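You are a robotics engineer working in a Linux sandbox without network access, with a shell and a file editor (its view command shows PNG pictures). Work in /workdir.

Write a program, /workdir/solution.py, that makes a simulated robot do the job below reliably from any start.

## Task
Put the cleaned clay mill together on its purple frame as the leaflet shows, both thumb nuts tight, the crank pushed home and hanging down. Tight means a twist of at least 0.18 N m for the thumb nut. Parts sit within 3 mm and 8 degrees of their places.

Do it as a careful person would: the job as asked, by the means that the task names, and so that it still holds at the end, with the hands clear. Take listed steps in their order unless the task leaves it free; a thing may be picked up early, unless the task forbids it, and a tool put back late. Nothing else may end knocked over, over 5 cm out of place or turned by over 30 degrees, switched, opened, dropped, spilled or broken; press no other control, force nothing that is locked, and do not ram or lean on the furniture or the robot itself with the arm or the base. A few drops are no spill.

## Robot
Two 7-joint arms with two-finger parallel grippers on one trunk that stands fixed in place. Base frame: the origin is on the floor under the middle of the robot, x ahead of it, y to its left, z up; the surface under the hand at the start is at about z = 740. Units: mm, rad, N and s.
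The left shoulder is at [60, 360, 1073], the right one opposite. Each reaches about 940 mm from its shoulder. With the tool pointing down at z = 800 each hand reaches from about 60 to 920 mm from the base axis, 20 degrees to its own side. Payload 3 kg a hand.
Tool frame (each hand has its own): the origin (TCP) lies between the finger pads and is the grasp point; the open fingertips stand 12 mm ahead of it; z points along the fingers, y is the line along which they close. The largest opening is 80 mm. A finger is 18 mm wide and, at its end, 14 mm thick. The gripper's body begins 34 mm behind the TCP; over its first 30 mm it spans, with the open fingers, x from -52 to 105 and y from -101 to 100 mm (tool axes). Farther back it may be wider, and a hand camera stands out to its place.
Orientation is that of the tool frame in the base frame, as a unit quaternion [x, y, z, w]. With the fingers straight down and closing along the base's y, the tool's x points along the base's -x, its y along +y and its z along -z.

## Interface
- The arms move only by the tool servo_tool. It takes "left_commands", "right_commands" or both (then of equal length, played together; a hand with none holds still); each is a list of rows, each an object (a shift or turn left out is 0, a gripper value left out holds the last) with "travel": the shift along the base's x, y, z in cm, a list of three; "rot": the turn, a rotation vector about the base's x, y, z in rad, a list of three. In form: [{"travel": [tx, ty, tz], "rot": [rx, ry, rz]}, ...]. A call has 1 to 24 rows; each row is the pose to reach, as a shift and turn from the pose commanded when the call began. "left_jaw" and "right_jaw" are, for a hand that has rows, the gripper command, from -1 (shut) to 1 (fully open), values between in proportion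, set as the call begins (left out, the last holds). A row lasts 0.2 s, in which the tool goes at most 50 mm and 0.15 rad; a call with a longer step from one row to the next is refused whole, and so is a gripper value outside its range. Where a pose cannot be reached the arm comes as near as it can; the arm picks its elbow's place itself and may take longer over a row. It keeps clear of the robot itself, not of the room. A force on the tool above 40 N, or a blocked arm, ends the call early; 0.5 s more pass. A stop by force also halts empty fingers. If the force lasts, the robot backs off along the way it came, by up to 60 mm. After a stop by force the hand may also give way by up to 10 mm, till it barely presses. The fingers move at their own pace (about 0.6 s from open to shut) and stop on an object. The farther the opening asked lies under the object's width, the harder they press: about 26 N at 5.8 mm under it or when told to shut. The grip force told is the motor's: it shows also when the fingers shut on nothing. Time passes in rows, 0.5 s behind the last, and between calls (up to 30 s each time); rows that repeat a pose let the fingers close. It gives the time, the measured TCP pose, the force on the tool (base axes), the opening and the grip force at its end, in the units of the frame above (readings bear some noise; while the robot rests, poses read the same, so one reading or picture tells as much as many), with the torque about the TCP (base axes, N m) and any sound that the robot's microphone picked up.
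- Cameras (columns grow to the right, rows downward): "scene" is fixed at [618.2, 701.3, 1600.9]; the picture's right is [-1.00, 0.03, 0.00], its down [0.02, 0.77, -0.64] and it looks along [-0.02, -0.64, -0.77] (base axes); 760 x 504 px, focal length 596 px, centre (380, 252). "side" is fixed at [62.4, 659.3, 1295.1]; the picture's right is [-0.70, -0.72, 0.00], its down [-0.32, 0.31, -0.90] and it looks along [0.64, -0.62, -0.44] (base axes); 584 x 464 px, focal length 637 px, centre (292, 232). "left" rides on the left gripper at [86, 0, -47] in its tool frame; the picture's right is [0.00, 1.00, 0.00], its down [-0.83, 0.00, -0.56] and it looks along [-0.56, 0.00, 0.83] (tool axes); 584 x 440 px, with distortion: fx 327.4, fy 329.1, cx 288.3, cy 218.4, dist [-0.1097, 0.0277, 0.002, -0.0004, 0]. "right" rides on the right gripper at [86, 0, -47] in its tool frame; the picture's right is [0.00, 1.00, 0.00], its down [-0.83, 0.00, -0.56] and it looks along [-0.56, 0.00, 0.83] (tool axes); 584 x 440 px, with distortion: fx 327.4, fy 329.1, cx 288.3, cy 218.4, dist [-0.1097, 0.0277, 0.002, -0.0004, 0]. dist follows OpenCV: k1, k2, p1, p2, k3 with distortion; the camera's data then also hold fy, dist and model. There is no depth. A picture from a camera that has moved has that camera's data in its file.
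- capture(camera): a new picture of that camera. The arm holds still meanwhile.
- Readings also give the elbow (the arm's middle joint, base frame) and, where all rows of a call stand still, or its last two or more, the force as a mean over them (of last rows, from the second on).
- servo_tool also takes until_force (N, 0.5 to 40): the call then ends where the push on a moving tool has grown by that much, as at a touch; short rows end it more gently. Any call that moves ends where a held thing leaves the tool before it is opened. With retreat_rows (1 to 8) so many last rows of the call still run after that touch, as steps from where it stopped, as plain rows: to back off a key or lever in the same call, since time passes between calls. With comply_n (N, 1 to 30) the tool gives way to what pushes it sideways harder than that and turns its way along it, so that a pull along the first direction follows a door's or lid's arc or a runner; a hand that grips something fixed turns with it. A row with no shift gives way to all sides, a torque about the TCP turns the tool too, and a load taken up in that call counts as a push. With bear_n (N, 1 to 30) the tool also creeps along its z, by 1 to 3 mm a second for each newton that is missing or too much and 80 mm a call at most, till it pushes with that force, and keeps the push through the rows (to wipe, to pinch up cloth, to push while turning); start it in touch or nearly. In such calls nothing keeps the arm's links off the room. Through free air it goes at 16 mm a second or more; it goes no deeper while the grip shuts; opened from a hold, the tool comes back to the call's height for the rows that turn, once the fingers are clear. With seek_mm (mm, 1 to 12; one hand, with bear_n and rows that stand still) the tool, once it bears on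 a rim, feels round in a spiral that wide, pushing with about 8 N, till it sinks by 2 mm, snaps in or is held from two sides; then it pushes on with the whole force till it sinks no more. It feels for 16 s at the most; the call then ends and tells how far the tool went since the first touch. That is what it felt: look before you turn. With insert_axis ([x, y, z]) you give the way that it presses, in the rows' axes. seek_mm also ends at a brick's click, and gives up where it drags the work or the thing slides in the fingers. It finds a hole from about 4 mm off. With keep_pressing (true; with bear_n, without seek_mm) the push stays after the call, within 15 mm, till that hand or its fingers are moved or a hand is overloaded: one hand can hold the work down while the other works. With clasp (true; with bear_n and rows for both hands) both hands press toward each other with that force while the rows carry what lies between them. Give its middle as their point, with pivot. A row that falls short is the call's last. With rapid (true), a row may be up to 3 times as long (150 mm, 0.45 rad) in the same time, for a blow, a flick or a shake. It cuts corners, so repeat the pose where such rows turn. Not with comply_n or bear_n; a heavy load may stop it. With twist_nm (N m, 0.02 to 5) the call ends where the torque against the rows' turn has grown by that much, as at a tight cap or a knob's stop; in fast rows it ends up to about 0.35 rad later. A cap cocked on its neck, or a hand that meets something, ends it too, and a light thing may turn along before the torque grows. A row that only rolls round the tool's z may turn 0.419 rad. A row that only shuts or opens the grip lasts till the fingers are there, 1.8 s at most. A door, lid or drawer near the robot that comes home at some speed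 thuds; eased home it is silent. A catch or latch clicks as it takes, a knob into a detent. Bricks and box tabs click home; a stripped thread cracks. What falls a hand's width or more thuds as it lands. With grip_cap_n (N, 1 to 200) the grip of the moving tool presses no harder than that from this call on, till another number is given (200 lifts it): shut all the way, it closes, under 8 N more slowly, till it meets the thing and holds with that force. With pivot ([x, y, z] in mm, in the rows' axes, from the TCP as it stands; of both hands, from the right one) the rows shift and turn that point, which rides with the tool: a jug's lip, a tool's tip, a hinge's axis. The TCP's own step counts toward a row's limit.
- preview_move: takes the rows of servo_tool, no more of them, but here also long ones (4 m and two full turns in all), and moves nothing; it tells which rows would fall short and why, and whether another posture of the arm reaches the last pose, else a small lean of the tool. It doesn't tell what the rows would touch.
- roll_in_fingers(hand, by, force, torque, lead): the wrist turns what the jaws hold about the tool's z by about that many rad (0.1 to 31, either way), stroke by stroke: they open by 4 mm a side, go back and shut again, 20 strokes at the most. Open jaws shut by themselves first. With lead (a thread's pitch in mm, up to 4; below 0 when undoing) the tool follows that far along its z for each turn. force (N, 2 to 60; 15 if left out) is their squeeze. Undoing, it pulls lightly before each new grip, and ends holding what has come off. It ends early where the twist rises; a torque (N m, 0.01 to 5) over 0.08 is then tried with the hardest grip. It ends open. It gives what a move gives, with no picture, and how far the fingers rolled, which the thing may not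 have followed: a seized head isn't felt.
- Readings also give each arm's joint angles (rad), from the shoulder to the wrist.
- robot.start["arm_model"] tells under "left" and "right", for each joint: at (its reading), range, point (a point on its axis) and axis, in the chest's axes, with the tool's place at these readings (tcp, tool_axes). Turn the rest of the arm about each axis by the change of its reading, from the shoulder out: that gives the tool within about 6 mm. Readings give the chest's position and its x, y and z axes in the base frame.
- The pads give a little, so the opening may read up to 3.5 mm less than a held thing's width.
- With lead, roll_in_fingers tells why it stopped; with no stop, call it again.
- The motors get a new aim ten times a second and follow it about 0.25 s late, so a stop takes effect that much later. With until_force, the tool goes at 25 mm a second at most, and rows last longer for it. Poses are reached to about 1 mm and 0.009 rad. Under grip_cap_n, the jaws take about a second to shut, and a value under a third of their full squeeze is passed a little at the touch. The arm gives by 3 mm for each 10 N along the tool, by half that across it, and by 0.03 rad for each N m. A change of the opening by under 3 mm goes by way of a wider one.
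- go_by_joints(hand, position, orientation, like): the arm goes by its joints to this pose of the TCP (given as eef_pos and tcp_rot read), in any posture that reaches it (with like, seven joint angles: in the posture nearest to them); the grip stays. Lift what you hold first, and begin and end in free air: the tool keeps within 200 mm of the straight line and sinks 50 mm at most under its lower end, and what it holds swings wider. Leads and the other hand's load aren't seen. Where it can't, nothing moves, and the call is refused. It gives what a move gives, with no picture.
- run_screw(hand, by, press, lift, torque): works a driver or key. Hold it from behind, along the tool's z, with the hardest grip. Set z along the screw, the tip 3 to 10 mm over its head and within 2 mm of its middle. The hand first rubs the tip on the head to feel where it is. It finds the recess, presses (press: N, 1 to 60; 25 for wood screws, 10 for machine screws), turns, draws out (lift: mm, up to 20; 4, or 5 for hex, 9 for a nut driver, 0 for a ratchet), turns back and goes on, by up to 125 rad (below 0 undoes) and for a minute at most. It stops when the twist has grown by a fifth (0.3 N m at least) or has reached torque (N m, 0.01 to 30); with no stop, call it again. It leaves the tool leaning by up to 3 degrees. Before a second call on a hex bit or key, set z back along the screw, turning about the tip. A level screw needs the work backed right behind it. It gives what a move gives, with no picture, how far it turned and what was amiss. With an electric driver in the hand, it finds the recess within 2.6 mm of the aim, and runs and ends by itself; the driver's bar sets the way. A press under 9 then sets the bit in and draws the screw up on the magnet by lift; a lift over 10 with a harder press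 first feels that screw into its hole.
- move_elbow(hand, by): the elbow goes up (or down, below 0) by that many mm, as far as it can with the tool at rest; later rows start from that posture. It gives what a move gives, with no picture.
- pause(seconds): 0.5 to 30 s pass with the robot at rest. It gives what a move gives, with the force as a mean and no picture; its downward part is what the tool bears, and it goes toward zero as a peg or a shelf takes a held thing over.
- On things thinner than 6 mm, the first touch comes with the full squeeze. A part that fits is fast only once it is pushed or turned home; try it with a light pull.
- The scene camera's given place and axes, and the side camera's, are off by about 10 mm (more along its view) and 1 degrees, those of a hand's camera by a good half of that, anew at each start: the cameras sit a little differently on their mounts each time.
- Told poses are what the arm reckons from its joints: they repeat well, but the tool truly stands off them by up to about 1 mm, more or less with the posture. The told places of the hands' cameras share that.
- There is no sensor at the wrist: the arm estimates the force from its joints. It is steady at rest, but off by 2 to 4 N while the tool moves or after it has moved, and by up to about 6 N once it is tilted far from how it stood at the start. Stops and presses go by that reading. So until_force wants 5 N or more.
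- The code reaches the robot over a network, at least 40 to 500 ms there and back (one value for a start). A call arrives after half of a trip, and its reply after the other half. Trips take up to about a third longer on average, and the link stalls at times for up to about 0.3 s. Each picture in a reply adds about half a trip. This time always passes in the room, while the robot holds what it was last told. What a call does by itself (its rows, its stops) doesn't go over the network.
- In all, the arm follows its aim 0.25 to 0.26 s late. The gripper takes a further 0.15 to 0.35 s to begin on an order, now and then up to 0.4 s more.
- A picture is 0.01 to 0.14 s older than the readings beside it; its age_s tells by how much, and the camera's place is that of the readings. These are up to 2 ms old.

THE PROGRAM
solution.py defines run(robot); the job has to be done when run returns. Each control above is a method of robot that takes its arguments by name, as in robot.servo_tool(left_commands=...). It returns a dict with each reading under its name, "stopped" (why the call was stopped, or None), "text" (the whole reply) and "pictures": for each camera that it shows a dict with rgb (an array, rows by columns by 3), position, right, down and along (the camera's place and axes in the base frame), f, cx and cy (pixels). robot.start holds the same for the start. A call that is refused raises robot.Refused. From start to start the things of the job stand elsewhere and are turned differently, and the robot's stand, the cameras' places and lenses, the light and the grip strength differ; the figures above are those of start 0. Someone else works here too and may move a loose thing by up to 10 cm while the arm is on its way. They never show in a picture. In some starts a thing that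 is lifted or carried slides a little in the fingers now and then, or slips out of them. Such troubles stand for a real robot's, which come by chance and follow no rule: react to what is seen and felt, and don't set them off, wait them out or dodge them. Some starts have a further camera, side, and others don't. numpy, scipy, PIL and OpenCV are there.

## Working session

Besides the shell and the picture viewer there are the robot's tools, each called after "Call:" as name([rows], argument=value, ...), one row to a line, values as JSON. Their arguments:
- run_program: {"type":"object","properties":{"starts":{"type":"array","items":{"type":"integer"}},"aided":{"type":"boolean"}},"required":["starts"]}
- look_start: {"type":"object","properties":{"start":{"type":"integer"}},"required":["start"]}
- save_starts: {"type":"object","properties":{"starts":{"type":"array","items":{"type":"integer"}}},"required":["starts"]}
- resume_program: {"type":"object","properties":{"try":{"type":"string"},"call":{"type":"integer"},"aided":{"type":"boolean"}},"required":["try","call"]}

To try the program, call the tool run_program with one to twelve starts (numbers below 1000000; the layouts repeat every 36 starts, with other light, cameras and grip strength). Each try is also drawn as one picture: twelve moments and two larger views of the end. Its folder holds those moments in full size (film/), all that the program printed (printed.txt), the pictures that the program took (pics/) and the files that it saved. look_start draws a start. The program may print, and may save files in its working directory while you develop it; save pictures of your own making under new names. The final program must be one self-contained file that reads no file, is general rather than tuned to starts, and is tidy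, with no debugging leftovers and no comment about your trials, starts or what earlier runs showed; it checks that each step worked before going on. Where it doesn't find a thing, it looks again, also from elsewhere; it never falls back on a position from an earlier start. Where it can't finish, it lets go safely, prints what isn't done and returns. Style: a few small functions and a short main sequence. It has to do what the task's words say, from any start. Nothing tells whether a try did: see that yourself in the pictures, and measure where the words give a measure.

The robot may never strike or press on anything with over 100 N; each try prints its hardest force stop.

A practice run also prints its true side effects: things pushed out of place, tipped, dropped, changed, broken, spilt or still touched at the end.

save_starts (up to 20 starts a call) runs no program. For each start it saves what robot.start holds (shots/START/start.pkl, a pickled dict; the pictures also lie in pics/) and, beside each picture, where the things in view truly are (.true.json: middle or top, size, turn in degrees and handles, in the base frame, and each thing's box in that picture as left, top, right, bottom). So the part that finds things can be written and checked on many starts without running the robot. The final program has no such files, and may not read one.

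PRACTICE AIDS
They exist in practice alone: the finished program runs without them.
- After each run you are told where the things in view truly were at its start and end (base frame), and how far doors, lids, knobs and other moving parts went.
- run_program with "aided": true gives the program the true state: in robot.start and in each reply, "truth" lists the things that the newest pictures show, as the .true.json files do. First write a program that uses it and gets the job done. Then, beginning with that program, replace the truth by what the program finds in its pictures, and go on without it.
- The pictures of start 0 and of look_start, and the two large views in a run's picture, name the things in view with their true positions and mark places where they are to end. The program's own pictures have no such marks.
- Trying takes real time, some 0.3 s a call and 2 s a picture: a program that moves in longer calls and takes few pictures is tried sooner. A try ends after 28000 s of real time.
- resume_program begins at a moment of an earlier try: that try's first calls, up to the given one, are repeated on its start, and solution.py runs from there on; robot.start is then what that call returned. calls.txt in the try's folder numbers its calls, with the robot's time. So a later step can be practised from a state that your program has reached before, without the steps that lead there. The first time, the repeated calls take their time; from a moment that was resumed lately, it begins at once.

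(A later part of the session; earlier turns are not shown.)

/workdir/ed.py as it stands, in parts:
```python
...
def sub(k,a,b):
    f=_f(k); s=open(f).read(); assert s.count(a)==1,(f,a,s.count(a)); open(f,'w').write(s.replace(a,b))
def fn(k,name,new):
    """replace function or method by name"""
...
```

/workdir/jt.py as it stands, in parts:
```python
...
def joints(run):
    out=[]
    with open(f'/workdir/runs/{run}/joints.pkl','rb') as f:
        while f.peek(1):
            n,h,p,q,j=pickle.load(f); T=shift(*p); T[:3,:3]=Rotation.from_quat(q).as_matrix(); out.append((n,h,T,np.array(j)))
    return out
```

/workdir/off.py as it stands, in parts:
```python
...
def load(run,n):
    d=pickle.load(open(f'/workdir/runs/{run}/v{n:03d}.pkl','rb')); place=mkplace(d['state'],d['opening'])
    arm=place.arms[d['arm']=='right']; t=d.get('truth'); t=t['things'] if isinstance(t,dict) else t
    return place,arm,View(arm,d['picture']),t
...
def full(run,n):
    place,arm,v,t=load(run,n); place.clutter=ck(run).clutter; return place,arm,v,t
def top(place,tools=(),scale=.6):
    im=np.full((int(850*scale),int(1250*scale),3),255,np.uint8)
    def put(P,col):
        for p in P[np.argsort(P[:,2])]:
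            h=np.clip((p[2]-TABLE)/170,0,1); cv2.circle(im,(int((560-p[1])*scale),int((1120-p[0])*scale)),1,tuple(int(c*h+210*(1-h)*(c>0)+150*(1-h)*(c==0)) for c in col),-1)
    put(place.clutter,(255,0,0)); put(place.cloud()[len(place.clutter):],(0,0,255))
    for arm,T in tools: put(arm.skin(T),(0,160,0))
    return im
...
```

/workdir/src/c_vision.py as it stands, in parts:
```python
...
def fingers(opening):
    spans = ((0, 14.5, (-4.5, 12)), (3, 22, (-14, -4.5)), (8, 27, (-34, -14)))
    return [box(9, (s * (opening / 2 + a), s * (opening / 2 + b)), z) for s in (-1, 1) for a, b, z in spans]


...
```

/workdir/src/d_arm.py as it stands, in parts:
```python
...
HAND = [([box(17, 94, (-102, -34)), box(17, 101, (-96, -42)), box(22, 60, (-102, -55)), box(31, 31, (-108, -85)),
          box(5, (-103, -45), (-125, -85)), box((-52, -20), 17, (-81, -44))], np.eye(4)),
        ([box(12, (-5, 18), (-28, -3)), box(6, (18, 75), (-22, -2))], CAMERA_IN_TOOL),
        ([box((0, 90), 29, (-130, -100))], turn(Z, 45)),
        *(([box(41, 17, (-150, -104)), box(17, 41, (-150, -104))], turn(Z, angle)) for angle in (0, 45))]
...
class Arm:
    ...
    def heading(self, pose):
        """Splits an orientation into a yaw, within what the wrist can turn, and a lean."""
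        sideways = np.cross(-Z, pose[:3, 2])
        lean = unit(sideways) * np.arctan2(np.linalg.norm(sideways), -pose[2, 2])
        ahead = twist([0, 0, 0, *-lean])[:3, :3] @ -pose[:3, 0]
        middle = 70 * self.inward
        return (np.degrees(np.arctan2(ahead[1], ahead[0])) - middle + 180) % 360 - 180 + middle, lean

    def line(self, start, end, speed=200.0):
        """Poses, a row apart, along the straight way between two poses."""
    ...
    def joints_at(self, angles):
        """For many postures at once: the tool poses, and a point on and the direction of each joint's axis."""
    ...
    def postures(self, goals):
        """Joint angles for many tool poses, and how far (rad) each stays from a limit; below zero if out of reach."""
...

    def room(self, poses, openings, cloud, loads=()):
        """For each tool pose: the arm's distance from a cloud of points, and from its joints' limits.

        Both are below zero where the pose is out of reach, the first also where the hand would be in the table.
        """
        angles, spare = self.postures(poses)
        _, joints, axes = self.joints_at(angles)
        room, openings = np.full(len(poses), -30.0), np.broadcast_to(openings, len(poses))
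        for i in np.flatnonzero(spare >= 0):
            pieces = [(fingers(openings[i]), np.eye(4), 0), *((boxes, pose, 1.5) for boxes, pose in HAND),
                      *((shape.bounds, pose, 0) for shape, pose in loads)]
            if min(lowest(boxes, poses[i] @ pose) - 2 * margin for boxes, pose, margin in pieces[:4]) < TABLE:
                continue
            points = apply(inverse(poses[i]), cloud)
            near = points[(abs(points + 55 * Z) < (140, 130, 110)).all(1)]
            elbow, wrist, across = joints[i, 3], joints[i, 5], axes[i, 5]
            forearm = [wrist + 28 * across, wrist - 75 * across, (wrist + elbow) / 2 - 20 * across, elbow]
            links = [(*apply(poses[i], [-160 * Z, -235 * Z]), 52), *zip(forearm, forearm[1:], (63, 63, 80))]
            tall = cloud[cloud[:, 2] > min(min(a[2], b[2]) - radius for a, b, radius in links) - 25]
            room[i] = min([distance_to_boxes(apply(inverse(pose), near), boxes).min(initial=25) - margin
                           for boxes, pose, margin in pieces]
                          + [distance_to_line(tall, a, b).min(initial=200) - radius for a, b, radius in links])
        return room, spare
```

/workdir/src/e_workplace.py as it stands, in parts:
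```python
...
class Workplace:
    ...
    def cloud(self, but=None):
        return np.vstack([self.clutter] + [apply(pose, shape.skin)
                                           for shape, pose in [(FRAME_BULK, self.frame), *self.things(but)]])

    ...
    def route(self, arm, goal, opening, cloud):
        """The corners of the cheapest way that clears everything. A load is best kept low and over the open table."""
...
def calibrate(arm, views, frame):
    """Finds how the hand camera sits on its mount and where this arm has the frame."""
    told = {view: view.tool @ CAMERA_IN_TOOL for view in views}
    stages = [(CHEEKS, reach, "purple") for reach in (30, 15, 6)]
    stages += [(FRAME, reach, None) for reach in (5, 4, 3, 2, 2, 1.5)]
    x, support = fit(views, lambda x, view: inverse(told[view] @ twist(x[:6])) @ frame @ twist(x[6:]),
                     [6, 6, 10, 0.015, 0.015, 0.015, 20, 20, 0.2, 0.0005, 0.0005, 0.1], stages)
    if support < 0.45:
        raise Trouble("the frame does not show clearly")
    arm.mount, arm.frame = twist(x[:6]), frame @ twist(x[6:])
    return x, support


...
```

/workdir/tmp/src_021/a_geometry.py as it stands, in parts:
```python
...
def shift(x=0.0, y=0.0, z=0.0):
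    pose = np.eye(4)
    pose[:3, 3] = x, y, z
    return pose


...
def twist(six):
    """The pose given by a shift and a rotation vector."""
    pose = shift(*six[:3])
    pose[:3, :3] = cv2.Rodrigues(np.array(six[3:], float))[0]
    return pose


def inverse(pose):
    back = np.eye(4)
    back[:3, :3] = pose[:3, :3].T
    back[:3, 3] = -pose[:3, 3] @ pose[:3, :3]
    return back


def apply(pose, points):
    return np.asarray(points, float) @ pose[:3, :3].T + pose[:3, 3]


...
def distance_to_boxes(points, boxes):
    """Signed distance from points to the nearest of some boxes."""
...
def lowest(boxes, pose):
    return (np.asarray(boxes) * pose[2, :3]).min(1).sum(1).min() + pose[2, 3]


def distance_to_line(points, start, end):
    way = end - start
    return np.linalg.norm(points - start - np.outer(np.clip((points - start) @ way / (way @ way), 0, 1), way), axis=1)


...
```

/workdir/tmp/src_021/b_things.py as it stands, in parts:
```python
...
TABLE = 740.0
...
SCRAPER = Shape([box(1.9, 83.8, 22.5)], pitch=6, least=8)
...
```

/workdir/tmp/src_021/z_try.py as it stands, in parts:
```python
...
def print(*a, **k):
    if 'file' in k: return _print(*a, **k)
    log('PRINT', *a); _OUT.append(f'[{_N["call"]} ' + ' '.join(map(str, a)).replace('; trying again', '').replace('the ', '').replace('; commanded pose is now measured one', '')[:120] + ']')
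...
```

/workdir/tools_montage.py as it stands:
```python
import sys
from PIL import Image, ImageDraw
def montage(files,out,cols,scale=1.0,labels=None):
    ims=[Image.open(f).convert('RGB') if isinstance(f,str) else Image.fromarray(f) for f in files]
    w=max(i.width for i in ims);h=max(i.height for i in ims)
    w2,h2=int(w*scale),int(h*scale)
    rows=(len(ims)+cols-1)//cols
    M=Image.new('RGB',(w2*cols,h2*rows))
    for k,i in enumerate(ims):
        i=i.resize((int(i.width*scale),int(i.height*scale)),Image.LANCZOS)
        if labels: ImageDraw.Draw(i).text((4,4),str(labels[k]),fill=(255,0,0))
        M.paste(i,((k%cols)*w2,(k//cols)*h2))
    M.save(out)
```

```bash
cd /workdir && cat src/y_debug.py src/z_try.py src/z_drop.py off.py ed.py lg.sh build.sh mz.py
```

```text
# ================================================================ DEBUG (dev only)
import pickle, time, os, traceback
np.set_printoptions(suppress=True, linewidth=200, precision=2)
_LOG = open('log.txt', 'w')
_N = {'call': 0, 'pic': 0}
def log(*a):
    print(*a, file=_LOG, flush=True)
def six(T):
    return np.r_[T[:3, 3], np.degrees(Rotation.from_matrix(T[:3, :3]).as_rotvec())].round(2)
class Spy:
    def __init__(self, robot):
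        self.robot, self.start, self.Refused = robot, robot.start, robot.Refused
    def __getattr__(self, name):
        def call(**k):
            _N['call'] += 1
            try: r = getattr(self.robot, name)(**k)
            except self.Refused as e: log('REFUSED', name, e); _N['call'] -= 1; raise
            if name == 'capture':
                _N['picture'] = r['pictures'][k['camera']]; _N['truth'] = r.get('truth'); return r
            h = k.get('hand') or ('left' if 'left_commands' in k else 'right')
            rows = k.get(h + '_commands')
            opts = {a: (round(b, 2) if isinstance(b, float) else b) for a, b in k.items() if 'commands' not in a}
            known = ('left_', 'right_', 'chest', 'time_s', 'text', 'pictures', 'truth', 'left joints', 'right joints')
            extra = {a: b for a, b in r.items() if not a.startswith(known) and b is not None and not a.startswith('stopped in')}
            log(f"#{_N['call']} t{r.get('time_s', 0):.0f} {h[0]}", name if not rows else f"{len(rows)}r {(np.array(rows[-1]['travel']) * 10).round(1)}", opts or '',
                '->', r.get(h + '_eef_pos'), 'F', r.get(h + '_contact_force'), 'M', r.get(h + '_wrist_torque'), 'o', r.get(h + '_opening'), r.get(h + '_grasp_force'), extra or '')
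            with open('joints.pkl', 'ab') as f: pickle.dump((_N['call'], h, r.get(h + '_eef_pos'), r.get(h + '_tcp_rot'), r.get(h + '_joint angles')), f)
            return r
        return call
_look = Arm.look
def _look2(self):
    v = _look(self); v.n = _N['call']
    pickle.dump(dict(arm=self.name, picture={k: x for k, x in _N['picture'].items()}, opening=self.opening, truth=_N['truth'], state=state(_N['place'], False)), open(f'v{v.n:03d}.pkl', 'wb'))
    t = _N['truth']; t = t['things'] if isinstance(t, dict) else t
    if t and self.part:
        me = (self.tool @ inverse(self.grip.hold))[:3, 3]
        c = [x for x in t if self.part.kind.name in x['name']]
        if c:
            x = min(c, key=lambda x: np.linalg.norm(x['centre'] - me))
            log(f"   v{v.n} TRUE {self.part.kind.name} in tool", ((x['centre'] - me) @ self.tool[:3, :3]).round(1), x['yaw'], x['tilt'], x['foot_top_z'])
    return v
Arm.look = _look2
_NAMES = {id(globals()[n]): n for n in 'FRAME TRAY ROLLER SCRAPER COVER NUT CRANK LEAFLET'.split()}
_refine = refine
def refine(views, shape, pose, *a, **k):
    p, s = _refine(views, shape, pose, *a, **k)
    if len(views) == 1 and hasattr(views[0], 'n'):
        v = views[0]; d = gap(pose, p)
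        log(f"   v{v.n} {_NAMES.get(id(shape))} sup {s:.2f} moved", d[0], np.degrees(d[1]), 'at', p[:3, 3])
        c = inverse(v.pose) @ p; q = apply(c, shape.outline(inverse(c)[:3, 3])[0])
        with open(f'o{v.n:03d}.pkl', 'ab') as f: pickle.dump((_NAMES.get(id(shape)), s, v.pixels(q[q[:, 2] > 5])), f)
    return p, s
def _pack(g):
    if g is None: return None
    for n, m in METHODS.items():
        if g in m.fitting: return (n, m.fitting.index(g))
    return {k: v for k, v in vars(g).items() if k != 'remake'}
def _unpack(g):
    if g is None: return None
    if isinstance(g, tuple): return METHODS[g[0]].fitting[g[1]]
    x = Grip.__new__(Grip); vars(x).update(g); return x
def state(place, full=True):
    return dict(arms=[{k: (place.parts.index(v) if k == 'part' and v is not None else _pack(v) if k == 'grip' else v) for k, v in vars(a).items() if k not in ('robot', 'readings')} for a in place.arms],
                parts=[{k: v for k, v in vars(p).items() if k != 'kind'} for p in place.parts], frame=place.frame,
                fixed=[p for _, p in place.fixed], clutter=place.clutter if full else None)
def checkpoint(place, name):
    pickle.dump((_N['call'], state(place)), open(f'c_{name}.pkl', 'wb')); log('=====', name, 'call', _N['call'], 'cpu %.0f' % time.process_time())
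def restore(robot, file):
    _N['call'], s = pickle.load(open(file, 'rb'))
    place = Workplace.__new__(Workplace); readings = dict(robot.start)
    place.parts = [Part(kind) for kind in KINDS for _ in range(kind.count)]
    for p, d in zip(place.parts, s['parts']): vars(p).update(d)
    place.arms = [Arm.__new__(Arm) for _ in range(2)]
    for a, d in zip(place.arms, s['arms']):
        vars(a).update(d, robot=robot, readings=readings); a.part = None if a.part is None else place.parts[a.part]; a.grip = _unpack(a.grip)
    place.frame, place.fixed, place.clutter = s['frame'], list(zip((LEAFLET_BULK, REST), s['fixed'])), s['clutter']
    _N['place'] = place
    return place


_OUT = []
_print = print
def print(*a, **k):
    if 'file' in k: return _print(*a, **k)
    log('PRINT', *a); _OUT.append(f'[{_N["call"]} ' + ' '.join(map(str, a)).replace('; trying again', '').replace('the ', '').replace('; commanded pose is now measured one', '')[:120] + ']')
_fill = fill
def fill(place, seat):
    name = seat.name; _fill(place, seat); k = sum(p.seated for p in place.parts); _OUT.append(name[:3]); checkpoint(place, str(k))
_survey = survey
def survey(place):
    _N['place'] = place; _survey(place); checkpoint(place, '0')
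_find = Workplace.find
def _find2(self, part, views, *a, **k):
    r = _find(self, part, views, *a, **k); log('FIND', part.kind.name, [getattr(v, 'n', 0) for v in views][-8:], 'rating %.2f' % r, None if part.pose is None else six(part.pose)); return r
Workplace.find = _find2
_locate = locate
def locate(place, part):
    checkpoint(place, f'lost{_N["call"]}'); return _locate(place, part)
_run = run
def finish():
    import resource
    _print(' '.join(_OUT), 'cpu %.0f rss %.0f' % (time.process_time(), resource.getrusage(0).ru_maxrss / 1024))
def run(robot):
    try: _run(Spy(robot))
    except Exception: log(traceback.format_exc()); _OUT.append('CRASH ' + traceback.format_exc()[-250:])
    finish()


# dev only: let go of parts in mid-carry, to rehearse recovery. _DROPS maps kinds to how many drops.
_travel = Workplace.travel
def _travel2(self, arm, goal, opening=None):
    if 'rng' not in _N: _N['rng'] = np.random.default_rng(int(abs(self.arms[0].mount[0, 3]) * 1e6) + _SEED)
    rng = _N['rng']
    if not arm.part or not _DROPS.get(arm.part.kind.name) or rng.random() < _SKIP or getattr(arm.part, 'dropped', 0):
        return _travel(self, arm, goal, opening)
    _DROPS[arm.part.kind.name] -= 1; arm.part.dropped = 1
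    follow = arm.follow
    def cut(path, **k):
        del arm.follow
        n = rng.integers(1, len(path) + 1)
        follow(path[:n]); log('DROP', arm.part.kind.name, six(arm.tool @ arm.held))
        _OUT.append('DROP%s' % ((arm.tool @ arm.held - self.frame)[:3, 3].round().astype(int).tolist(),))
        arm.servo((path[n - 1:] + path[-1:] * 4)[1:5], arm.opening + 14); arm.set_jaws(0)
        return 'x'
    arm.follow = cut
    return _travel(self, arm, goal, opening)
Workplace.travel = _travel2
def persist(step, place, *details):
    for _ in range(6):
        try: return step(place, *details)
        except Trouble as trouble:
            print(f"{trouble}".replace('arm was stopped on its way', 'stop')); regroup(place)
    _OUT.append('GAVEUP')
    if place.holder: put_aside(place, place.holder)
    for part in place.parts:
        if part.pose is None and not part.seated: part.seated = True
_drag = drag
def drag(place, part):
    _OUT.append(f'drag{_N["call"]}'); _drag(place, part)
_hand_over = hand_over
def hand_over(*a):
    _OUT.append(f'pass{_N["call"]}'); _hand_over(*a)
"""offline helpers: load(run,n) -> (place, arm, view, truth)"""
import pickle,glob,os,numpy as np,cv2
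from solution import *
import solution as S_
np.set_printoptions(suppress=True,linewidth=220,precision=1)
_st=pickle.load(open('/workdir/shots/0/start.pkl','rb'))
def _unpack(g):
    if g is None: return None
    if isinstance(g, tuple): return METHODS[g[0]].fitting[g[1]]
    x = Grip.__new__(Grip); vars(x).update(g); return x
def mkplace(s,opening=80):
    place=Workplace.__new__(Workplace); readings={k:v for k,v in _st.items() if k!='pictures'}
    readings['left_opening']=readings['right_opening']=opening
    place.parts=[Part(kind) for kind in KINDS for _ in range(kind.count)]
    for p,d in zip(place.parts,s['parts']): vars(p).update(d)
    place.arms=[Arm.__new__(Arm) for _ in range(2)]
    for a,d in zip(place.arms,s['arms']):
        vars(a).update(d,robot=None,readings=readings); a.part=None if a.part is None else place.parts[a.part]; a.grip=_unpack(d.get('grip'))
        if len(a.bias)==3: a.bias=np.r_[a.bias,0,0,0]
        a.unrest=getattr(a,'unrest',0)
    place.frame,place.fixed,place.clutter=s['frame'],list(zip((LEAFLET_BULK,REST),s['fixed'])),s['clutter'] if s['clutter'] is not None else np.zeros((0,3))
    return place
def load(run,n):
    d=pickle.load(open(f'/workdir/runs/{run}/v{n:03d}.pkl','rb')); place=mkplace(d['state'],d['opening'])
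    arm=place.arms[d['arm']=='right']; t=d.get('truth'); t=t['things'] if isinstance(t,dict) else t
    return place,arm,View(arm,d['picture']),t
def numbers(run): return sorted(int(os.path.basename(f)[1:-4]) for f in glob.glob(f'/workdir/runs/{run}/v*.pkl'))
def runs(pat): return sorted((os.path.basename(d) for d in glob.glob('/workdir/runs/'+pat)),key=lambda r:(r[:3],int(r.split('start')[1])))
def true_of(t,name,near):
    c=[x for x in t or [] if name in x['name']]
    return min(c,key=lambda x:np.linalg.norm(x['centre']-near)) if c else None
def draw(view,shape,pose,col=(255,0,0),im=None):
    im=view.rgb.copy() if im is None else im
    c=inverse(view.pose)@pose; q=apply(c,shape.outline(inverse(c)[:3,3])[0])
    for u,v in view.pixels(q[q[:,2]>5]): cv2.circle(im,(int(round(u)),int(round(v))),1,col,-1)
    return im
from tools_montage import montage
def ck(run,name='0'): return mkplace(pickle.load(open(f'/workdir/runs/{run}/c_{name}.pkl','rb'))[1])
def full(run,n):
    place,arm,v,t=load(run,n); place.clutter=ck(run).clutter; return place,arm,v,t
def top(place,tools=(),scale=.6):
    im=np.full((int(850*scale),int(1250*scale),3),255,np.uint8)
    def put(P,col):
        for p in P[np.argsort(P[:,2])]:
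            h=np.clip((p[2]-TABLE)/170,0,1); cv2.circle(im,(int((560-p[1])*scale),int((1120-p[0])*scale)),1,tuple(int(c*h+210*(1-h)*(c>0)+150*(1-h)*(c==0)) for c in col),-1)
    put(place.clutter,(255,0,0)); put(place.cloud()[len(place.clutter):],(0,0,255))
    for arm,T in tools: put(arm.skin(T),(0,160,0))
    return im
def ideal(i):
    """a place built from the truth of layout i"""
    from truth import things
    place=ck('018_start7'); T=things(i); place.clutter=np.zeros((0,3))
    def at(t,more=0): return shift(*t['centre'][:2],TABLE)@turn(Z,t['yaw']+more)
    by=lambda n:[t for t in T if n in t['name']]
    b=by('bead board') or by('daisy'); c=np.array(b[0]['centre'][:2])+((50,440) if 'board' in b[0]['name'] else (80,417))
    place.frame=shift(*c,TABLE)
    for a in place.arms: a.frame=place.frame
    place.clutter=apply(shift(c[0]-50,c[1]-440,TABLE),Shape([box(55,70,(0,28)),box((110,170),(-70,70),(0,20)),box((133,147),(28,42),(0,160))]).skin)
    place.fixed=[]
    for t in by('leaflet')[:1] or [dict(centre=c+(222,140),yaw=-90)]: place.fixed.append((LEAFLET_BULK,at(t,90)@shift(-75)@LEAFLET_LEAN))
    for p in place.parts: p.pose=None
    for n,more in (('tray',90),('cover',90),('roller',0),('scraper',90),('nut',0)):
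        for p,t in zip(place.loose(n),by(n)): p.pose=at(t,more)@p.kind.lies[0].pose
    d=[p.pose for p in place.loose('roller','scraper') if p.pose is not None]
    place.fixed.append((REST,shift(*np.mean(d,0)[:2,3],TABLE)@turn(Z,by('scraper')[0]['yaw']+90)))
    return place
import re,glob,ast
def _f(k): return glob.glob(f'/workdir/src/{k}_*.py')[0] if len(k)==1 else k
def sub(k,a,b):
    f=_f(k); s=open(f).read(); assert s.count(a)==1,(f,a,s.count(a)); open(f,'w').write(s.replace(a,b))
def fn(k,name,new):
    """replace function or method by name"""
    f=_f(k); s=open(f).read(); ns=[n for n in ast.walk(ast.parse(s)) if isinstance(n,(ast.FunctionDef,ast.ClassDef)) and n.name==name]; assert len(ns)==1,(name,len(ns))
    n=ns[0]; L=s.split('\n'); first=min([n.lineno]+[d.lineno for d in n.decorator_list])
    end=n.end_lineno
    if not new:
        while end<len(L) and not L[end].strip(): end+=1
    L[first-1:end]=new.strip('\n').split('\n') if new else []; open(f,'w').write('\n'.join(L))
#!/bin/bash
# lg.sh RUN from to [width] (call numbers); keeps only best fit per view/shape
python - "$@" <<'PY'
import sys,re
run,a,b=sys.argv[1],int(sys.argv[2]),int(sys.argv[3]); w=int(sys.argv[4]) if len(sys.argv)>4 else 200
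n=0; out=[]
for l in open(f'/workdir/runs/{run}/log.txt'):
    if l[0]=='#': n=int(l.split()[0][1:])
    if not a<=n<=b: continue
    l=re.sub(r" M \[.*?\]","",l.rstrip())
    for x,y in (("(the readings are from after the stop)",""),("; the commanded pose is now the measured one",""),(", "," "),("'",""),("left_jaw","jaw"),("right_jaw","jaw"),("until_force","uf"),("stopped in row",""),(" hand out of reach approached as far as the arm can"," OOR"),(" (1 is at the shoulder)","")): l=l.replace(x,y)
    l=re.sub(r"the force on the tool changed.*","touch",l); l=re.sub(r" +"," ",l).replace("[ ","[").replace(" ]","]")
    m=re.search(r"F \[(.*?)\]",l)
    if m and max(abs(float(v)) for v in m[1].split())<4.5: l=l.replace(m[0]+' ','')
    if ' FRAME sup' in l: continue
    if ' sup ' in l and out and out[-1].split()[:3]==l.split()[:3]:
        if float(l.split()[3])-.17>float(out[-1].split()[3]): out[-1]=l
        continue
    out.append(l)
print('\n'.join(o[:w] for o in out))
PY
#!/bin/bash
cd /workdir; cat src/[a-h]_*.py "$@" > solution.py; python -m pyflakes solution.py 2>/dev/null | grep -v "unused\|redefinition" ; python -c "import solution"
import re,sys,glob
for f in sorted(glob.glob(f'/workdir/runs/{sys.argv[1]}/log.txt')):
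    print(f.split('/')[-2],end=''); on=False; shut=False; full=len(sys.argv)>2
    for l in open(f):
        if not l.startswith('#'): continue
        m=re.search(r"-> \[(.*?)\] F \[(.*?)\] M \[(.*?)\] o (\S+) (\S+)",l); z=float(m[1].split(',')[2]); mz=float(m[3].split(',')[2]); o=float(m[4]); g=float(m[5])
        if 'roll_in' in l:
            on=True; r=re.search(r"rolled': ([-\d.]+), 'strokes': (\d+)",l); st=re.search(r"'stopped': '([^']*)",l)
            if "'by': 3," in l: print('\n ',l.split()[0],end='')
            print(f' r{float(r[1]):.1f}{"!" if st else ""}',end='')
        elif on and g>10:
            if not shut: seq=[]; print(f' [{g:.0f}N {o}',end='')
            shut=True; seq.append((o,mz))
        elif on and shut:
            shut=False; print(f' n{len(seq)}',*(f'{int(round(a*10))%100}:{int(round((b-mz)*100))}' for a,b in seq[(-9 if full else -1):]),end=']')
        elif on and '53.]' in l: on=False
    print()
```

```bash
cd /workdir && ./build.sh && ./lg.sh 022_start146 120 137 220; cat > tmp/x.py <<'E'
from off import *
place,arm,v,t=full('022_start146',124)
for x in t: print(x['name'],x['centre'],x.get('size'),x.get('yaw'))
import pickle
J=[]
with open('runs/022_start146/joints.pkl','rb') as f:
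    while 1:
        try: J.append(pickle.load(f))
        except EOFError: break
for j in J:
    if 123<=j[0]<=128:
        T=shift(*j[2]); T[:3,:3]=Rotation.from_quat(j[3]).as_matrix()
        print(j[0],j[1],j[2],np.round(j[4],2),arm.heading(T), arm.room([T],4,place.cloud(),arm.loads), np.round(arm.postures([T])[0],2))
        if j[0]==125: TT=T
im=top(place,[(arm,TT)])
cv2.imwrite('tmp/a.png',im[...,::-1])
E
python - < tmp/x.py
```

```text
#120 t273 l 2r [-1.8 -5. -8.6] -> [674.5 279.1 830.2] o 14.9 0.0
#121 t276 l 11r [-3.8 -22.1 -39.] {uf: 8.0} -> [670.8 257.0 790.5] o 14.9 0.1
#122 t278 l 5r [0. 0. 0.] {jaw: -1.0} -> [670.8 257.1 790.5] o 3.6 38.5
#123 t279 l 5r [0. 0. 30.] -> [671.1 257.4 820.6] o 3.6 38.3
 v124 TRUE scraper in tool [1.2 0.2 -0.3] -100.0 0 [778.0 823.0]
 v124 SCRAPER sup 0.73 moved [0.29 0.14 -0.12] [0.5 -0.29 0.16] at [668.71 241.13 799.99]
#125 t285 l 19r [125.3 -290.8 82.2] -> [769.3 125.0 917.2] o 3.6 38.2 {stopped: 12 (left hand): the force on the tool passed its limit at 43 N stops so far: 1 the hardest at 43 N}
PRINT the left arm was stopped on its way: 12 (left hand): the force on the tool passed its limit at 43 N ; trying again
#126 t286 l 2r [0. 0. 20.] -> [769.8 126.8 937.4] o 3.6 38.0 {stops so far: 1 the hardest at 43 N}
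#127 t288 l 8r [26.8 -159.1 -34.2] -> [796.4 -32.2 902.9] o 3.6 37.9 {stops so far: 1 the hardest at 43 N}
#128 t291 r 12r [172.9 360.3 -66.] {jaw: 1.0} -> [573.0 -109.5 984.2] o 79.9 0.0 {stops so far: 1 the hardest at 43 N}
 v129 TRUE scraper in tool [-3.2 -0.5 -1.3] -90.0 12 [841.0 922.0]
#131 t294 l 4r [0.4 -0.1 -12.2] -> [797.9 -32.0 891.6] o 3.6 37.8 {stops so far: 1 the hardest at 43 N}
 v132 TRUE scraper in tool [-4.3 0. -1.5] -90.0 0 [849.0 895.0]
#134 t296 l 2r [0.5 -0.8 0.1] -> [797.4 -32.8 891.6] o 3.6 38.4 {stops so far: 1 the hardest at 43 N}
 v135 TRUE scraper in tool [-4.2 0.5 -1.3] -90.0 0 [849.0 895.0]
#137 t298 l 2r [0.1 -0.1 0.2] -> [798.0 -33.4 891.8] o 3.6 38.1 {stops so far: 1 the hardest at 43 N}
steel roller [742.0, -50.0, 831.0] [25.0, 25.0, 180.0] 180.0
scraper plate [623.0, 248.0, 771.0] [168.0, 4.0, 46.0] -100.0
bearing cover [614.0, -130.0, 745.0] [22.0, 104.0, 10.0] 34.0
steel roller [769.0, -50.0, 831.0] [25.0, 25.0, 180.0] 0.0
scraper plate [668.0, 240.0, 801.0] [168.0, 4.0, 46.0] -100.0
bearing cover [766.0, -346.0, 745.0] [22.0, 104.0, 10.0] -104.0
catch tray [755.0, -50.0, 755.0] [145.0, 58.0, 18.0] -90.0
crank handle [575.0, -257.0, 749.0] [76.0, 18.0, 78.0] -55.0
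thumb nut [820.0, -210.0, 748.0] [28.0, 28.0, 16.0] 149.0
thumb nut [504.0, 8.0, 748.0] [28.0, 28.0, 16.0] -167.0
drying rest [703.0, 234.0, 750.0] [140.0, 205.0, 20.0] -100.0
leaflet [966.0, 67.0, 873.0] [420.0, 193.0, 265.0] -88.0
black daisy bead [675.0, -467.0, 759.0] [22.0, 22.0, 18.0] 127.0
silver end cap [675.0, -513.0, 756.0] [13.0, 13.0, 13.0] 90.0
bead board [705.0, -490.0, 748.0] [140.0, 110.0, 16.0] -90.0
yellow drum bead [735.0, -490.0, 757.0] [16.0, 16.0, 14.0] 164.0
123 left [671.1, 257.4, 820.6] [-0.   0.6  0.1  1.9  0.7  0.8  1. ] (np.float64(80.00602207075042), array([-0.5,  0.1,  0. ])) (array([19.6]), array([1.])) [[0.  0.6 0.1 1.9 0.7 0.8 0.9]]
125 left [769.3, 125.0, 917.2] [0.2 0.7 0.  1.4 0.5 0.9 1.5] (np.float64(89.2542953917748), array([-0.4, -0. ,  0. ])) (array([23.5]), array([0.5])) [[0.1 0.8 0.1 1.4 0.4 0.9 1.6]]
126 left [769.8, 126.8, 937.4] [0.2 0.7 0.  1.4 0.5 1.  1.5] (np.float64(90.0), array([-0.4, -0. ,  0. ])) (array([23.5]), array([0.5])) [[0.1 0.7 0.1 1.4 0.4 0.9 1.6]]
127 left [796.4, -32.2, 902.9] [0.4 1.1 0.  0.8 0.4 1.1 1.8] (np.float64(90.08297721868058), array([-0.4, -0. ,  0. ])) (array([19.]), array([0.2])) [[0.3 1.1 0.2 0.8 0.2 1.1 1.9]]
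128 right [573.0, -109.5, 984.2] [ 0.2  0.1  0.1  2.4 -1.   0.1  1.1] (np.float64(15.340494345895081), array([ 0.2, -0.6,  0. ])) (array([23.5]), array([0.3])) [[ 0.6  0.5  0.3  1.8 -1.   0.9  1.7]]
```

View /workdir/tmp/a.png

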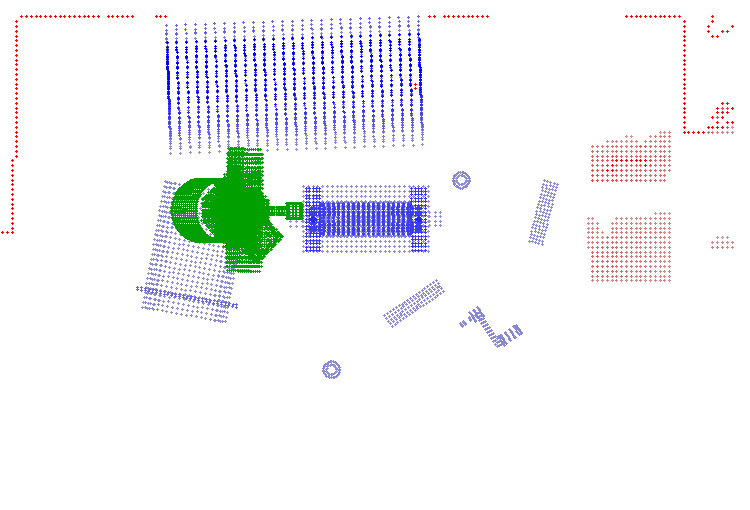

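```bash
cd /workdir && grep -n "^#125 \|^#126 " runs/022_start146/log.txt; ls runs/022_start146 | grep -v "^[vo][0-9]"; ls runs/022_start146/film; sed -n 122,127p runs/022_start146/calls.txt | cut -c1-300
```

```text
301:#125 t285 l 19r [ 125.3 -290.8   82.2]  -> [769.3, 125.0, 917.2] F [-0.3, 1.2, -2.5] M [-0.18, -0.01, -0.11] o 3.6 38.2 {'stopped': 'stopped in row 12 (left hand): the force on the tool passed its limit at 43 N (the readings are from after the stop); the commanded pose is now the measured one', 'stops so far': '1, the hardest at 43 N'}
303:#126 t286 l 2r [ 0.  0. 20.]  -> [769.8, 126.8, 937.4] F [0.2, 0.6, -2.4] M [0.23, -0.03, -0.09] o 3.6 38.0 {'stops so far': '1, the hardest at 43 N'}
c_0.pkl
c_1.pkl
c_10.pkl
c_2.pkl
c_3.pkl
c_4.pkl
c_5.pkl
c_6.pkl
c_7.pkl
c_8.pkl
c_9.pkl
c_lost35.pkl
calls.txt
film
film.png
joints.pkl
log.txt
pics
printed.txt
solution.py
00_0s.png
01_26s.png
02_96s.png
03_130s.png
04_172s.png
05_228s.png
06_321s.png
07_397s.png
08_493s.png
09_627s.png
10_978s.png
11_1157s.png
122 277.8 s servo_tool
123 279.4 s servo_tool
124 279.5 s capture
125 284.7 s servo_tool
126 285.7 s servo_tool
127 288.2 s servo_tool
```

```bash
cd /workdir && cat > tmp/x.py <<'E'
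from off import *
place,arm,v,t=full('022_start146',124)
import pickle
J={}
with open('runs/022_start146/joints.pkl','rb') as f:
    while 1:
        try: j=pickle.load(f); T=shift(*j[2]); T[:3,:3]=Rotation.from_quat(j[3]).as_matrix(); J[j[0]]=T
        except EOFError: break
goal=J[127]
corners,tight=place.route(arm,goal,4,place.cloud())
print([c[:3,3] for c in corners],tight)
path=[pose for s,e in zip((arm.aim,*corners),corners) for pose in (*arm.line(s,e,130),e)]
r,s=arm.room(path,4,place.cloud(),arm.loads)
for i,(p,a) in enumerate(zip(path,r)): print(i+1,p[:3,3],round(a,1), round(arm.heading(p)[0]), lowest(SCRAPER.bounds,p@arm.held).round())
print(place.fixed[0][1].round(2))
E
python - < tmp/x.py
```

```text
[array([604.6, -32.6, 903.2]), array([796.4, -32.2, 922.9]), array([796.4, -32.2, 902.9])] False
1 [665.5 233.  827.7] 23.5 81 784.0
2 [659.9 208.9 834.6] 23.5 82 790.0
3 [654.4 184.7 841.5] 23.5 83 796.0
4 [648.9 160.6 848.3] 23.5 83 802.0
5 [643.3 136.4 855.2] 23.5 84 808.0
6 [637.8 112.3 862. ] 23.5 85 814.0
7 [632.2  88.1 868.9] 23.5 86 821.0
8 [626.7  64.  875.8] 23.5 87 827.0
9 [621.2  39.8 882.6] 23.5 88 833.0
10 [615.6  15.7 889.5] 23.5 88 839.0
11 [610.1  -8.5 896.4] 23.5 89 845.0
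12 [604.6 -32.6 903.2] 23.5 90 851.0
13 [604.6 -32.6 903.2] 23.5 90 851.0
14 [628.5 -32.6 905.7] 23.5 90 854.0
15 [652.5 -32.5 908.1] 23.5 90 856.0
16 [676.5 -32.5 910.6] 23.5 90 859.0
17 [700.5 -32.4 913.1] 23.5 90 861.0
18 [724.5 -32.4 915.5] 23.5 90 864.0
19 [748.4 -32.3 918. ] 16.2 90 866.0
20 [772.4 -32.3 920.4] 22.8 90 869.0
21 [796.4 -32.2 922.9] 23.5 90 871.0
22 [796.4 -32.2 922.9] 23.5 90 871.0
23 [796.4 -32.2 902.9] 19.0 90 851.0
24 [796.4 -32.2 902.9] 19.0 90 851.0
[[  0.5  -0.   -0.9 871.3]
 [  0.    1.   -0.   65.3]
 [  0.9   0.    0.5 744.4]
 [  0.    0.    0.    1. ]]
```

```bash
cd /workdir && cat > tmp/x.py <<'E'
from off import *
place,arm,v,t=full('022_start146',124)
import pickle,time
J={}
with open('runs/022_start146/joints.pkl','rb') as f:
    while 1:
        try: j=pickle.load(f); T=shift(*j[2]); T[:3,:3]=Rotation.from_quat(j[3]).as_matrix(); J[j[0]]=T
        except EOFError: break
goal=J[127].copy(); goal[:3,3]=arm.aim[:3,3]+(125.3,-290.8,82.2)
w=goal.copy(); w[:3,3]=apply(place.frame,(0,195,163))
corners=[w,shift(z=20)@goal,goal]
path=[pose for s,e in zip((arm.aim,*corners),corners) for pose in (*arm.line(s,e,130),e)]
t0=time.time(); r,s=arm.room(path,4,place.cloud(),arm.loads); print(time.time()-t0)
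for i,(p,a) in enumerate(zip(path,r)): print(i+1,p[:3,3],round(a,1), distance_to_boxes(apply(inverse(p@arm.held),place.cloud()),SCRAPER.bounds).min().round(1))
E
python - < tmp/x.py
```

```text
0.1570873260498047
1 [682.9 241.2 832.7] 23.5 30.7
2 [694.8 225.2 844.4] 23.5 41.9
3 [706.7 209.1 856.2] 23.5 53.4
4 [718.5 193.1 868. ] 23.5 44.8
5 [730.4 177.1 879.8] 23.5 29.7
6 [742.3 161.1 891.6] 23.5 14.8
7 [754.2 145.1 903.3] 23.5 5.7
8 [754.2 145.1 903.3] 23.5 5.7
9 [759.4 122.7 905.8] 23.5 0.6
10 [764.7 100.4 908.3] 23.5 5.9
11 [770.   78.1 910.7] 23.5 11.1
12 [775.2  55.7 913.2] 16.7 16.7
13 [780.5  33.4 915.7] 22.9 22.7
14 [785.8  11.1 918.1] 23.5 26.9
15 [791.  -11.3 920.6] 23.5 29.8
16 [796.3 -33.6 923.1] 23.5 25.6
17 [796.3 -33.6 923.1] 23.5 25.6
18 [796.3 -33.6 903.1] 19.3 5.8
19 [796.3 -33.6 903.1] 19.3 5.8
```

```bash
cd /workdir && cat > tmp/e.py <<'E'
from ed import *
sub('d','''            points = apply(inverse(poses[i]), cloud)
            near = points[(abs(points + 55 * Z) < (140, 130, 110)).all(1)]
''','''            points = apply(inverse(poses[i]), cloud)
            near = points[(abs(points + 55 * Z) < (140, 130, 110)).all(1)]
''')
fn('d','room','''
    def room(self, poses, openings, cloud, loads=()):
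        """For each tool pose: the distance of the arm and its loads from a cloud of points, and from its joints' limits.

        Both are below zero where the pose is out of reach, the first also where the hand would be in the table.
        """
        angles, spare = self.postures(poses)
        _, joints, axes = self.joints_at(angles)
        room, openings = np.full(len(poses), -30.0), np.broadcast_to(openings, len(poses))
        for i in np.flatnonzero(spare >= 0):
            pieces = [(fingers(openings[i]), np.eye(4), 0), *((boxes, pose, 1.5) for boxes, pose in HAND)]
            if min(lowest(boxes, poses[i] @ pose) - 2 * margin for boxes, pose, margin in pieces[:4]) < TABLE:
                continue
            points = apply(inverse(poses[i]), cloud)
            near = points[(abs(points + 55 * Z) < (140, 130, 110)).all(1)]
            elbow, wrist, across = joints[i, 3], joints[i, 5], axes[i, 5]
            forearm = [wrist + 28 * across, wrist - 75 * across, (wrist + elbow) / 2 - 20 * across, elbow]
            links = [(*apply(poses[i], [-160 * Z, -235 * Z]), 52), *zip(forearm, forearm[1:], (63, 63, 80))]
            tall = cloud[cloud[:, 2] > min(min(a[2], b[2]) - radius for a, b, radius in links) - 25]
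            room[i] = min([distance_to_boxes(apply(inverse(pose), near), boxes).min(initial=25) - margin
                           for boxes, pose, margin in pieces]
                          + [distance_to_boxes(apply(inverse(pose), points), shape.bounds).min() for shape, pose in loads]
                          + [distance_to_line(tall, a, b).min(initial=200) - radius for a, b, radius in links])
        return room, spare
''')
sub('e','''    arm.mount, arm.frame = twist(x[:6]), frame @ twist(x[6:])
    return x, support
''','''    arm.mount, arm.frame = twist(x[:6]), frame @ twist(x[6:])
''')
E
python - < tmp/e.py && ./build.sh && python - < tmp/x.py | head -12; cat tmp/seatstat.py; ./lg.sh 022_start150 0 2000 200 | grep -n "PRINT\|=====" | head -50
```

```text
0.07371115684509277
1 [682.9 241.2 832.7] 23.5 30.7
2 [694.8 225.2 844.4] 23.5 41.9
3 [706.7 209.1 856.2] 23.5 53.4
4 [718.5 193.1 868. ] 23.5 44.8
5 [730.4 177.1 879.8] 23.5 29.7
6 [742.3 161.1 891.6] 14.8 14.8
7 [754.2 145.1 903.3] 5.7 5.7
8 [754.2 145.1 903.3] 5.7 5.7
9 [759.4 122.7 905.8] 0.6 0.6
10 [764.7 100.4 908.3] 5.9 5.9
11 [770.   78.1 910.7] 11.1 11.1
from off import *
import re
from multiprocessing import Pool
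def one(run):
    L=open(f'runs/{run}/log.txt').read(); out=[]
    calls={int(k):int(n) for k,n in re.findall(r'===== (\d+) call (\d+)',L)}
    for k in range(1,11):
        if k not in calls or not os.path.exists(f'runs/{run}/v{calls[k]:03d}.pkl'): continue
        pl,arm,v,t=load(run,calls[k]); arm.look=lambda:v; v=pl.look_at_mill(arm)
        for j,seat in enumerate(SEATS):
            if j!=k-1 and (j,k) not in ((1,1),(2,2),(3,3),(4,4),(5,5),(6,5),(7,6),(8,7),(9,9)): continue
            kind=[x for x in KINDS if x.name==seat.name][0]; due=pl.frame@seat.pose
            part=min((p for p in pl.parts if p.kind is kind and p.pose is not None),key=lambda p:np.linalg.norm(p.pose[:3,3]-due[:3,3]),default=None) if j==k-1 else None
            sc=pl.screens(part)
            pose,s=refine([v],kind.shape,due,SNUG,FINE[1:],sc)
            out.append((j,j==k-1,s,filled([v],kind.shape,pose,kind.colour,sc,1),sits(kind,pose,due),run))
    return out
with Pool(2) as P: R=sum(P.map(one,runs('019*')+runs('02[01]*')),[])
for j,seat in enumerate(SEATS):
    for pos in (True,False):
        r=[x for x in R if x[0]==j and x[1]==pos]
        if not r: continue
        r.sort(key=lambda x:x[2]*x[3]*(1 if pos else -1))
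        print(j,seat.name,'in ' if pos else 'out',len(r),' '.join('%.2f/%.2f%s(%s)'%(x[2],x[3],'' if x[4] else 'x',x[5][1:3]+':'+x[5][9:]) for x in r[:4]),'med %.2f/%.2f'%tuple(np.median([x[2:4] for x in r],0)))
27:===== 0 call 32 cpu 29
68:===== 1 call 67 cpu 51
94:===== 2 call 88 cpu 69
104:PRINT the left arm was stopped on its way: 9 (left hand): the held thing left the tool; trying again
106:===== lost97 call 97 cpu 73
137:===== 3 call 126 cpu 86
163:===== 4 call 154 cpu 96
189:===== 5 call 181 cpu 101
213:===== 6 call 201 cpu 107
219:===== lost206 call 206 cpu 120
270:===== 7 call 252 cpu 142
322:===== 8 call 300 cpu 147
368:===== 9 call 342 cpu 153
396:===== 10 call 366 cpu 155
```

```bash
cd /workdir && grep -n "for shape, pose in loads" src/d_arm.py && ./lg.sh 022_start150 201 253 190
```

```text
215:                          + [distance_to_boxes(apply(inverse(pose), points), shape.bounds).min() for shape, pose in loads]
#202 t468 r 11r [146.2 -203.6 -176.] {jaw: -1.0} -> [807.3 -123.8 816.5] o 0.0 31.3
#203 t473 r 20r [-0.1 0. -56.9] {uf: 8.0} -> [807.8 -123.3 762.2] o 0.0 30.9
#204 t479 r 24r [0.8 -109.5 0.3] {uf: 16} -> [807.9 -233.4 760.4] o 0.0 31.3
#205 t480 r 3r [0. -10. 0.] {uf: 16} -> [807.8 -243.4 760.2] o 0.0 30.8
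#206 t482 r 6r [0.1 -0. 55.] -> [807.5 -242.9 815.3] o 0.0 31.3
===== lost206 call 206 cpu 120
#207 t484 r 8r [-73.5 73.5 204.1] {jaw: 1.0} -> [734.4 -169.9 1019.8] o 79.8 0.0
#209 t487 r 10r [-26.8 -99.9 -0.1] {jaw: 1.0} -> [707.9 -269.7 1019.6] o 79.8 0.0
#211 t490 r 11r [81.9 -75.1 -0.1] {jaw: 1.0} -> [789.5 -345.3 1018.5] o 79.8 0.2
#213 t494 r 12r [48.8 80.5 -16.1] {jaw: 1.0} -> [838.7 -263.9 1002.7] o 79.8 0.0
FIND cover [208 210 212 214] rating 1.00 [809.68 -134.16 744.97 0. -0. -88.24]
#215 t509 r 16r [-41.5 66.4 -195.6] {jaw: -0.04} -> [796.9 -198.3 807.1] o 38.9 0.1
 v216 COVER sup 0.99 moved [-1.01 0.17 -0.04] [-0. 0. -0.25] at [808.66 -133.99 744.93]
#217 t510 r 2r [0.3 3.7 -9.3] -> [797.0 -194.1 798.4] o 38.9 0.2
#218 t513 r 11r [7.2 15.1 -41.9] {uf: 8.0} -> [804.2 -179.4 756.3] o 38.9 0.0
#219 t515 r 5r [0. 0. 0.] {jaw: -1.0} -> [804.1 -179.4 756.3] o 21.0 40.3
#220 t517 r 5r [0. 0. 30.] -> [804.4 -178.8 786.1] o 21.0 39.4
 v221 TRUE cover in tool [-6.3 1.9 2.1] 158.0 1 [770.0 781.0]
 v221 COVER sup 0.91 moved [1.16 1.64 0.12] [0.94 0.58 -0.19] at [824.52 -136.91 768.79]
#222 t530 r 23r [-275.5 82.8 75.6] -> [528.7 -96.4 861.7] o 21.0 40.3
 v223 TRUE cover in tool [-5.5 2. 2.2] -168.0 14 [845.0 880.0]
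 v223 COVER sup 0.94 moved [-0.03 -0.12 0.01] [-0.05 0.26 0.] at [519.94 -50.25 849.85]
#224 t532 r 2r [0. 0.1 0.] -> [528.7 -96.6 861.6] o 21.0 39.9
#225 t533 l move_elbow {hand: left by: 100} -> [399.9 469.9 1050.6] o 80.1 0.1 {left OOR: row 1}
#226 t536 l 14r [122.1 -466.9 -85.2] {jaw: -0.18} -> [521.4 2.6 965.0] o 32.8 0.0
#227 t539 l 12r [-2.1 -15.9 -52.5] {uf: 8.0} -> [519.6 -13.3 912.8] o 32.8 0.0
 v228 COVER sup 0.35 moved [-0.61 0.43 0.87] [-1.04 -0.07 1.21] at [519.33 -49.79 850.52]
#229 t541 l 2r [-1.9 -1.7 -9.7] -> [518.0 -13.5 902.3] o 32.8 0.0
#230 t544 l 10r [-1.5 -14.2 -42.6] {uf: 8.0} -> [516.0 -28.9 860.4] o 32.8 0.2
#231 t546 l 5r [0. 0. 0.] {jaw: -1.0} -> [515.8 -28.9 860.5] o 21.6 40.4
#232 t548 r 5r [0. 0. 0.] {jaw: -0.04} -> [528.7 -96.1 861.5] o 38.1 0.1
#233 t550 r 11r [7.6 -147. 41.4] -> [536.6 -243.4 903.2] o 38.1 0.0
 v234 TRUE cover in tool [2.3 1. -12.] -169.0 13 [845.0 878.0]
 v234 COVER sup 0.51 moved [-0.07 0.22 0.33] [0.69 0.11 -0.05] at [518.18 -46.7 844.18]
#235 t552 r move_elbow {hand: right by: 100} -> [536.6 -243.3 903.0] o 38.1 0.0 {right OOR: row 1}
#236 t556 r 14r [-136.6 -226.7 147.] -> [399.9 -469.8 1050.1] o 38.1 0.1
#237 t562 l 24r [167.2 -59.6 36.3] -> [683.4 -88.3 896.4] o 21.6 39.9
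 v238 TRUE cover in tool [1.7 0.3 -12.6] -89.0 7 [892.0 914.0]
 v238 COVER sup 0.42 moved [-0.73 -0.22 -0.17] [-0.1 0.02 0.06] at [704.35 -88. 886.23]
#239 t564 l 4r [0.3 -0.3 -13.2] -> [684.4 -88.7 883.2] o 21.6 40.5
 v240 TRUE cover in tool [2.2 0.7 -12.5] -89.0 14 [866.0 901.0]
 v240 COVER sup 0.51 moved [0.47 0.01 -0.9] [0. 1.53 0.01] at [702.39 -87.82 864.75]
#241 t566 l 4r [0.6 0.3 3.9] -> [684.3 -88.4 887.4] o 21.6 40.0
 v242 TRUE cover in tool [2.2 0.4 -12.] -89.0 6 [883.0 903.0]
 v242 COVER sup 0.56 moved [-1.99 -0.99 -2.45] [0.03 3.28 -0.31] at [700.78 -88.77 867.74]
#243 t568 l 3r [-2.2 0.1 7.] -> [682.4 -88.7 894.5] o 21.6 40.0
 v244 TRUE cover in tool [2.6 0.7 -12.3] -89.0 18 [882.0 924.0]
 v244 COVER sup 0.79 moved [-0.34 0.29 -0.35] [0.18 1.92 0.01] at [707.19 -87.99 874.92]
#245 t570 l 2r [-0. -0.2 0.2] -> [681.9 -88.8 894.6] o 21.6 40.0
#246 t575 l 22r [0. 0. -7.5] {uf: 14} -> [682.7 -88.8 887.6] o 21.6 40.2
#247 t577 l 6r [0. 0. -14.5] {uf: 8} -> [682.2 -88.4 872.2] o 21.6 40.3
#248 t579 l 5r [0. 0. 0.] {jaw: -0.28} -> [682.2 -88.4 872.2] o 28.6 0.0
#249 t581 l 7r [-5.3 -0. 51.] -> [676.9 -88.6 923.3] o 28.6 0.1
#250 t584 l move_elbow {hand: left by: 100} -> [676.7 -89.0 923.6] o 28.6 0.0 {left OOR: row 1}
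#251 t586 l 8r [-16.6 9.2 69.] {jaw: 1.0} -> [660.7 -79.5 992.7] o 80.1 0.2
 v252 COVER sup 0.65 moved [0.41 1.02 -1.46] [-0.42 -0.3 0.1] at [705.23 -86.65 848.94]
===== 7 call 252 cpu 142
#253 t593 l 24r [-180.9 51.6 -183.1] {jaw: -0.05} -> [480.0 -27.6 809.2] o 38.1 0.0
 v254 NUT sup 0.71 moved [-1.66 -0.59 -0.] [0. -0. -0.] at [477.63 -28.71 747.99]
```

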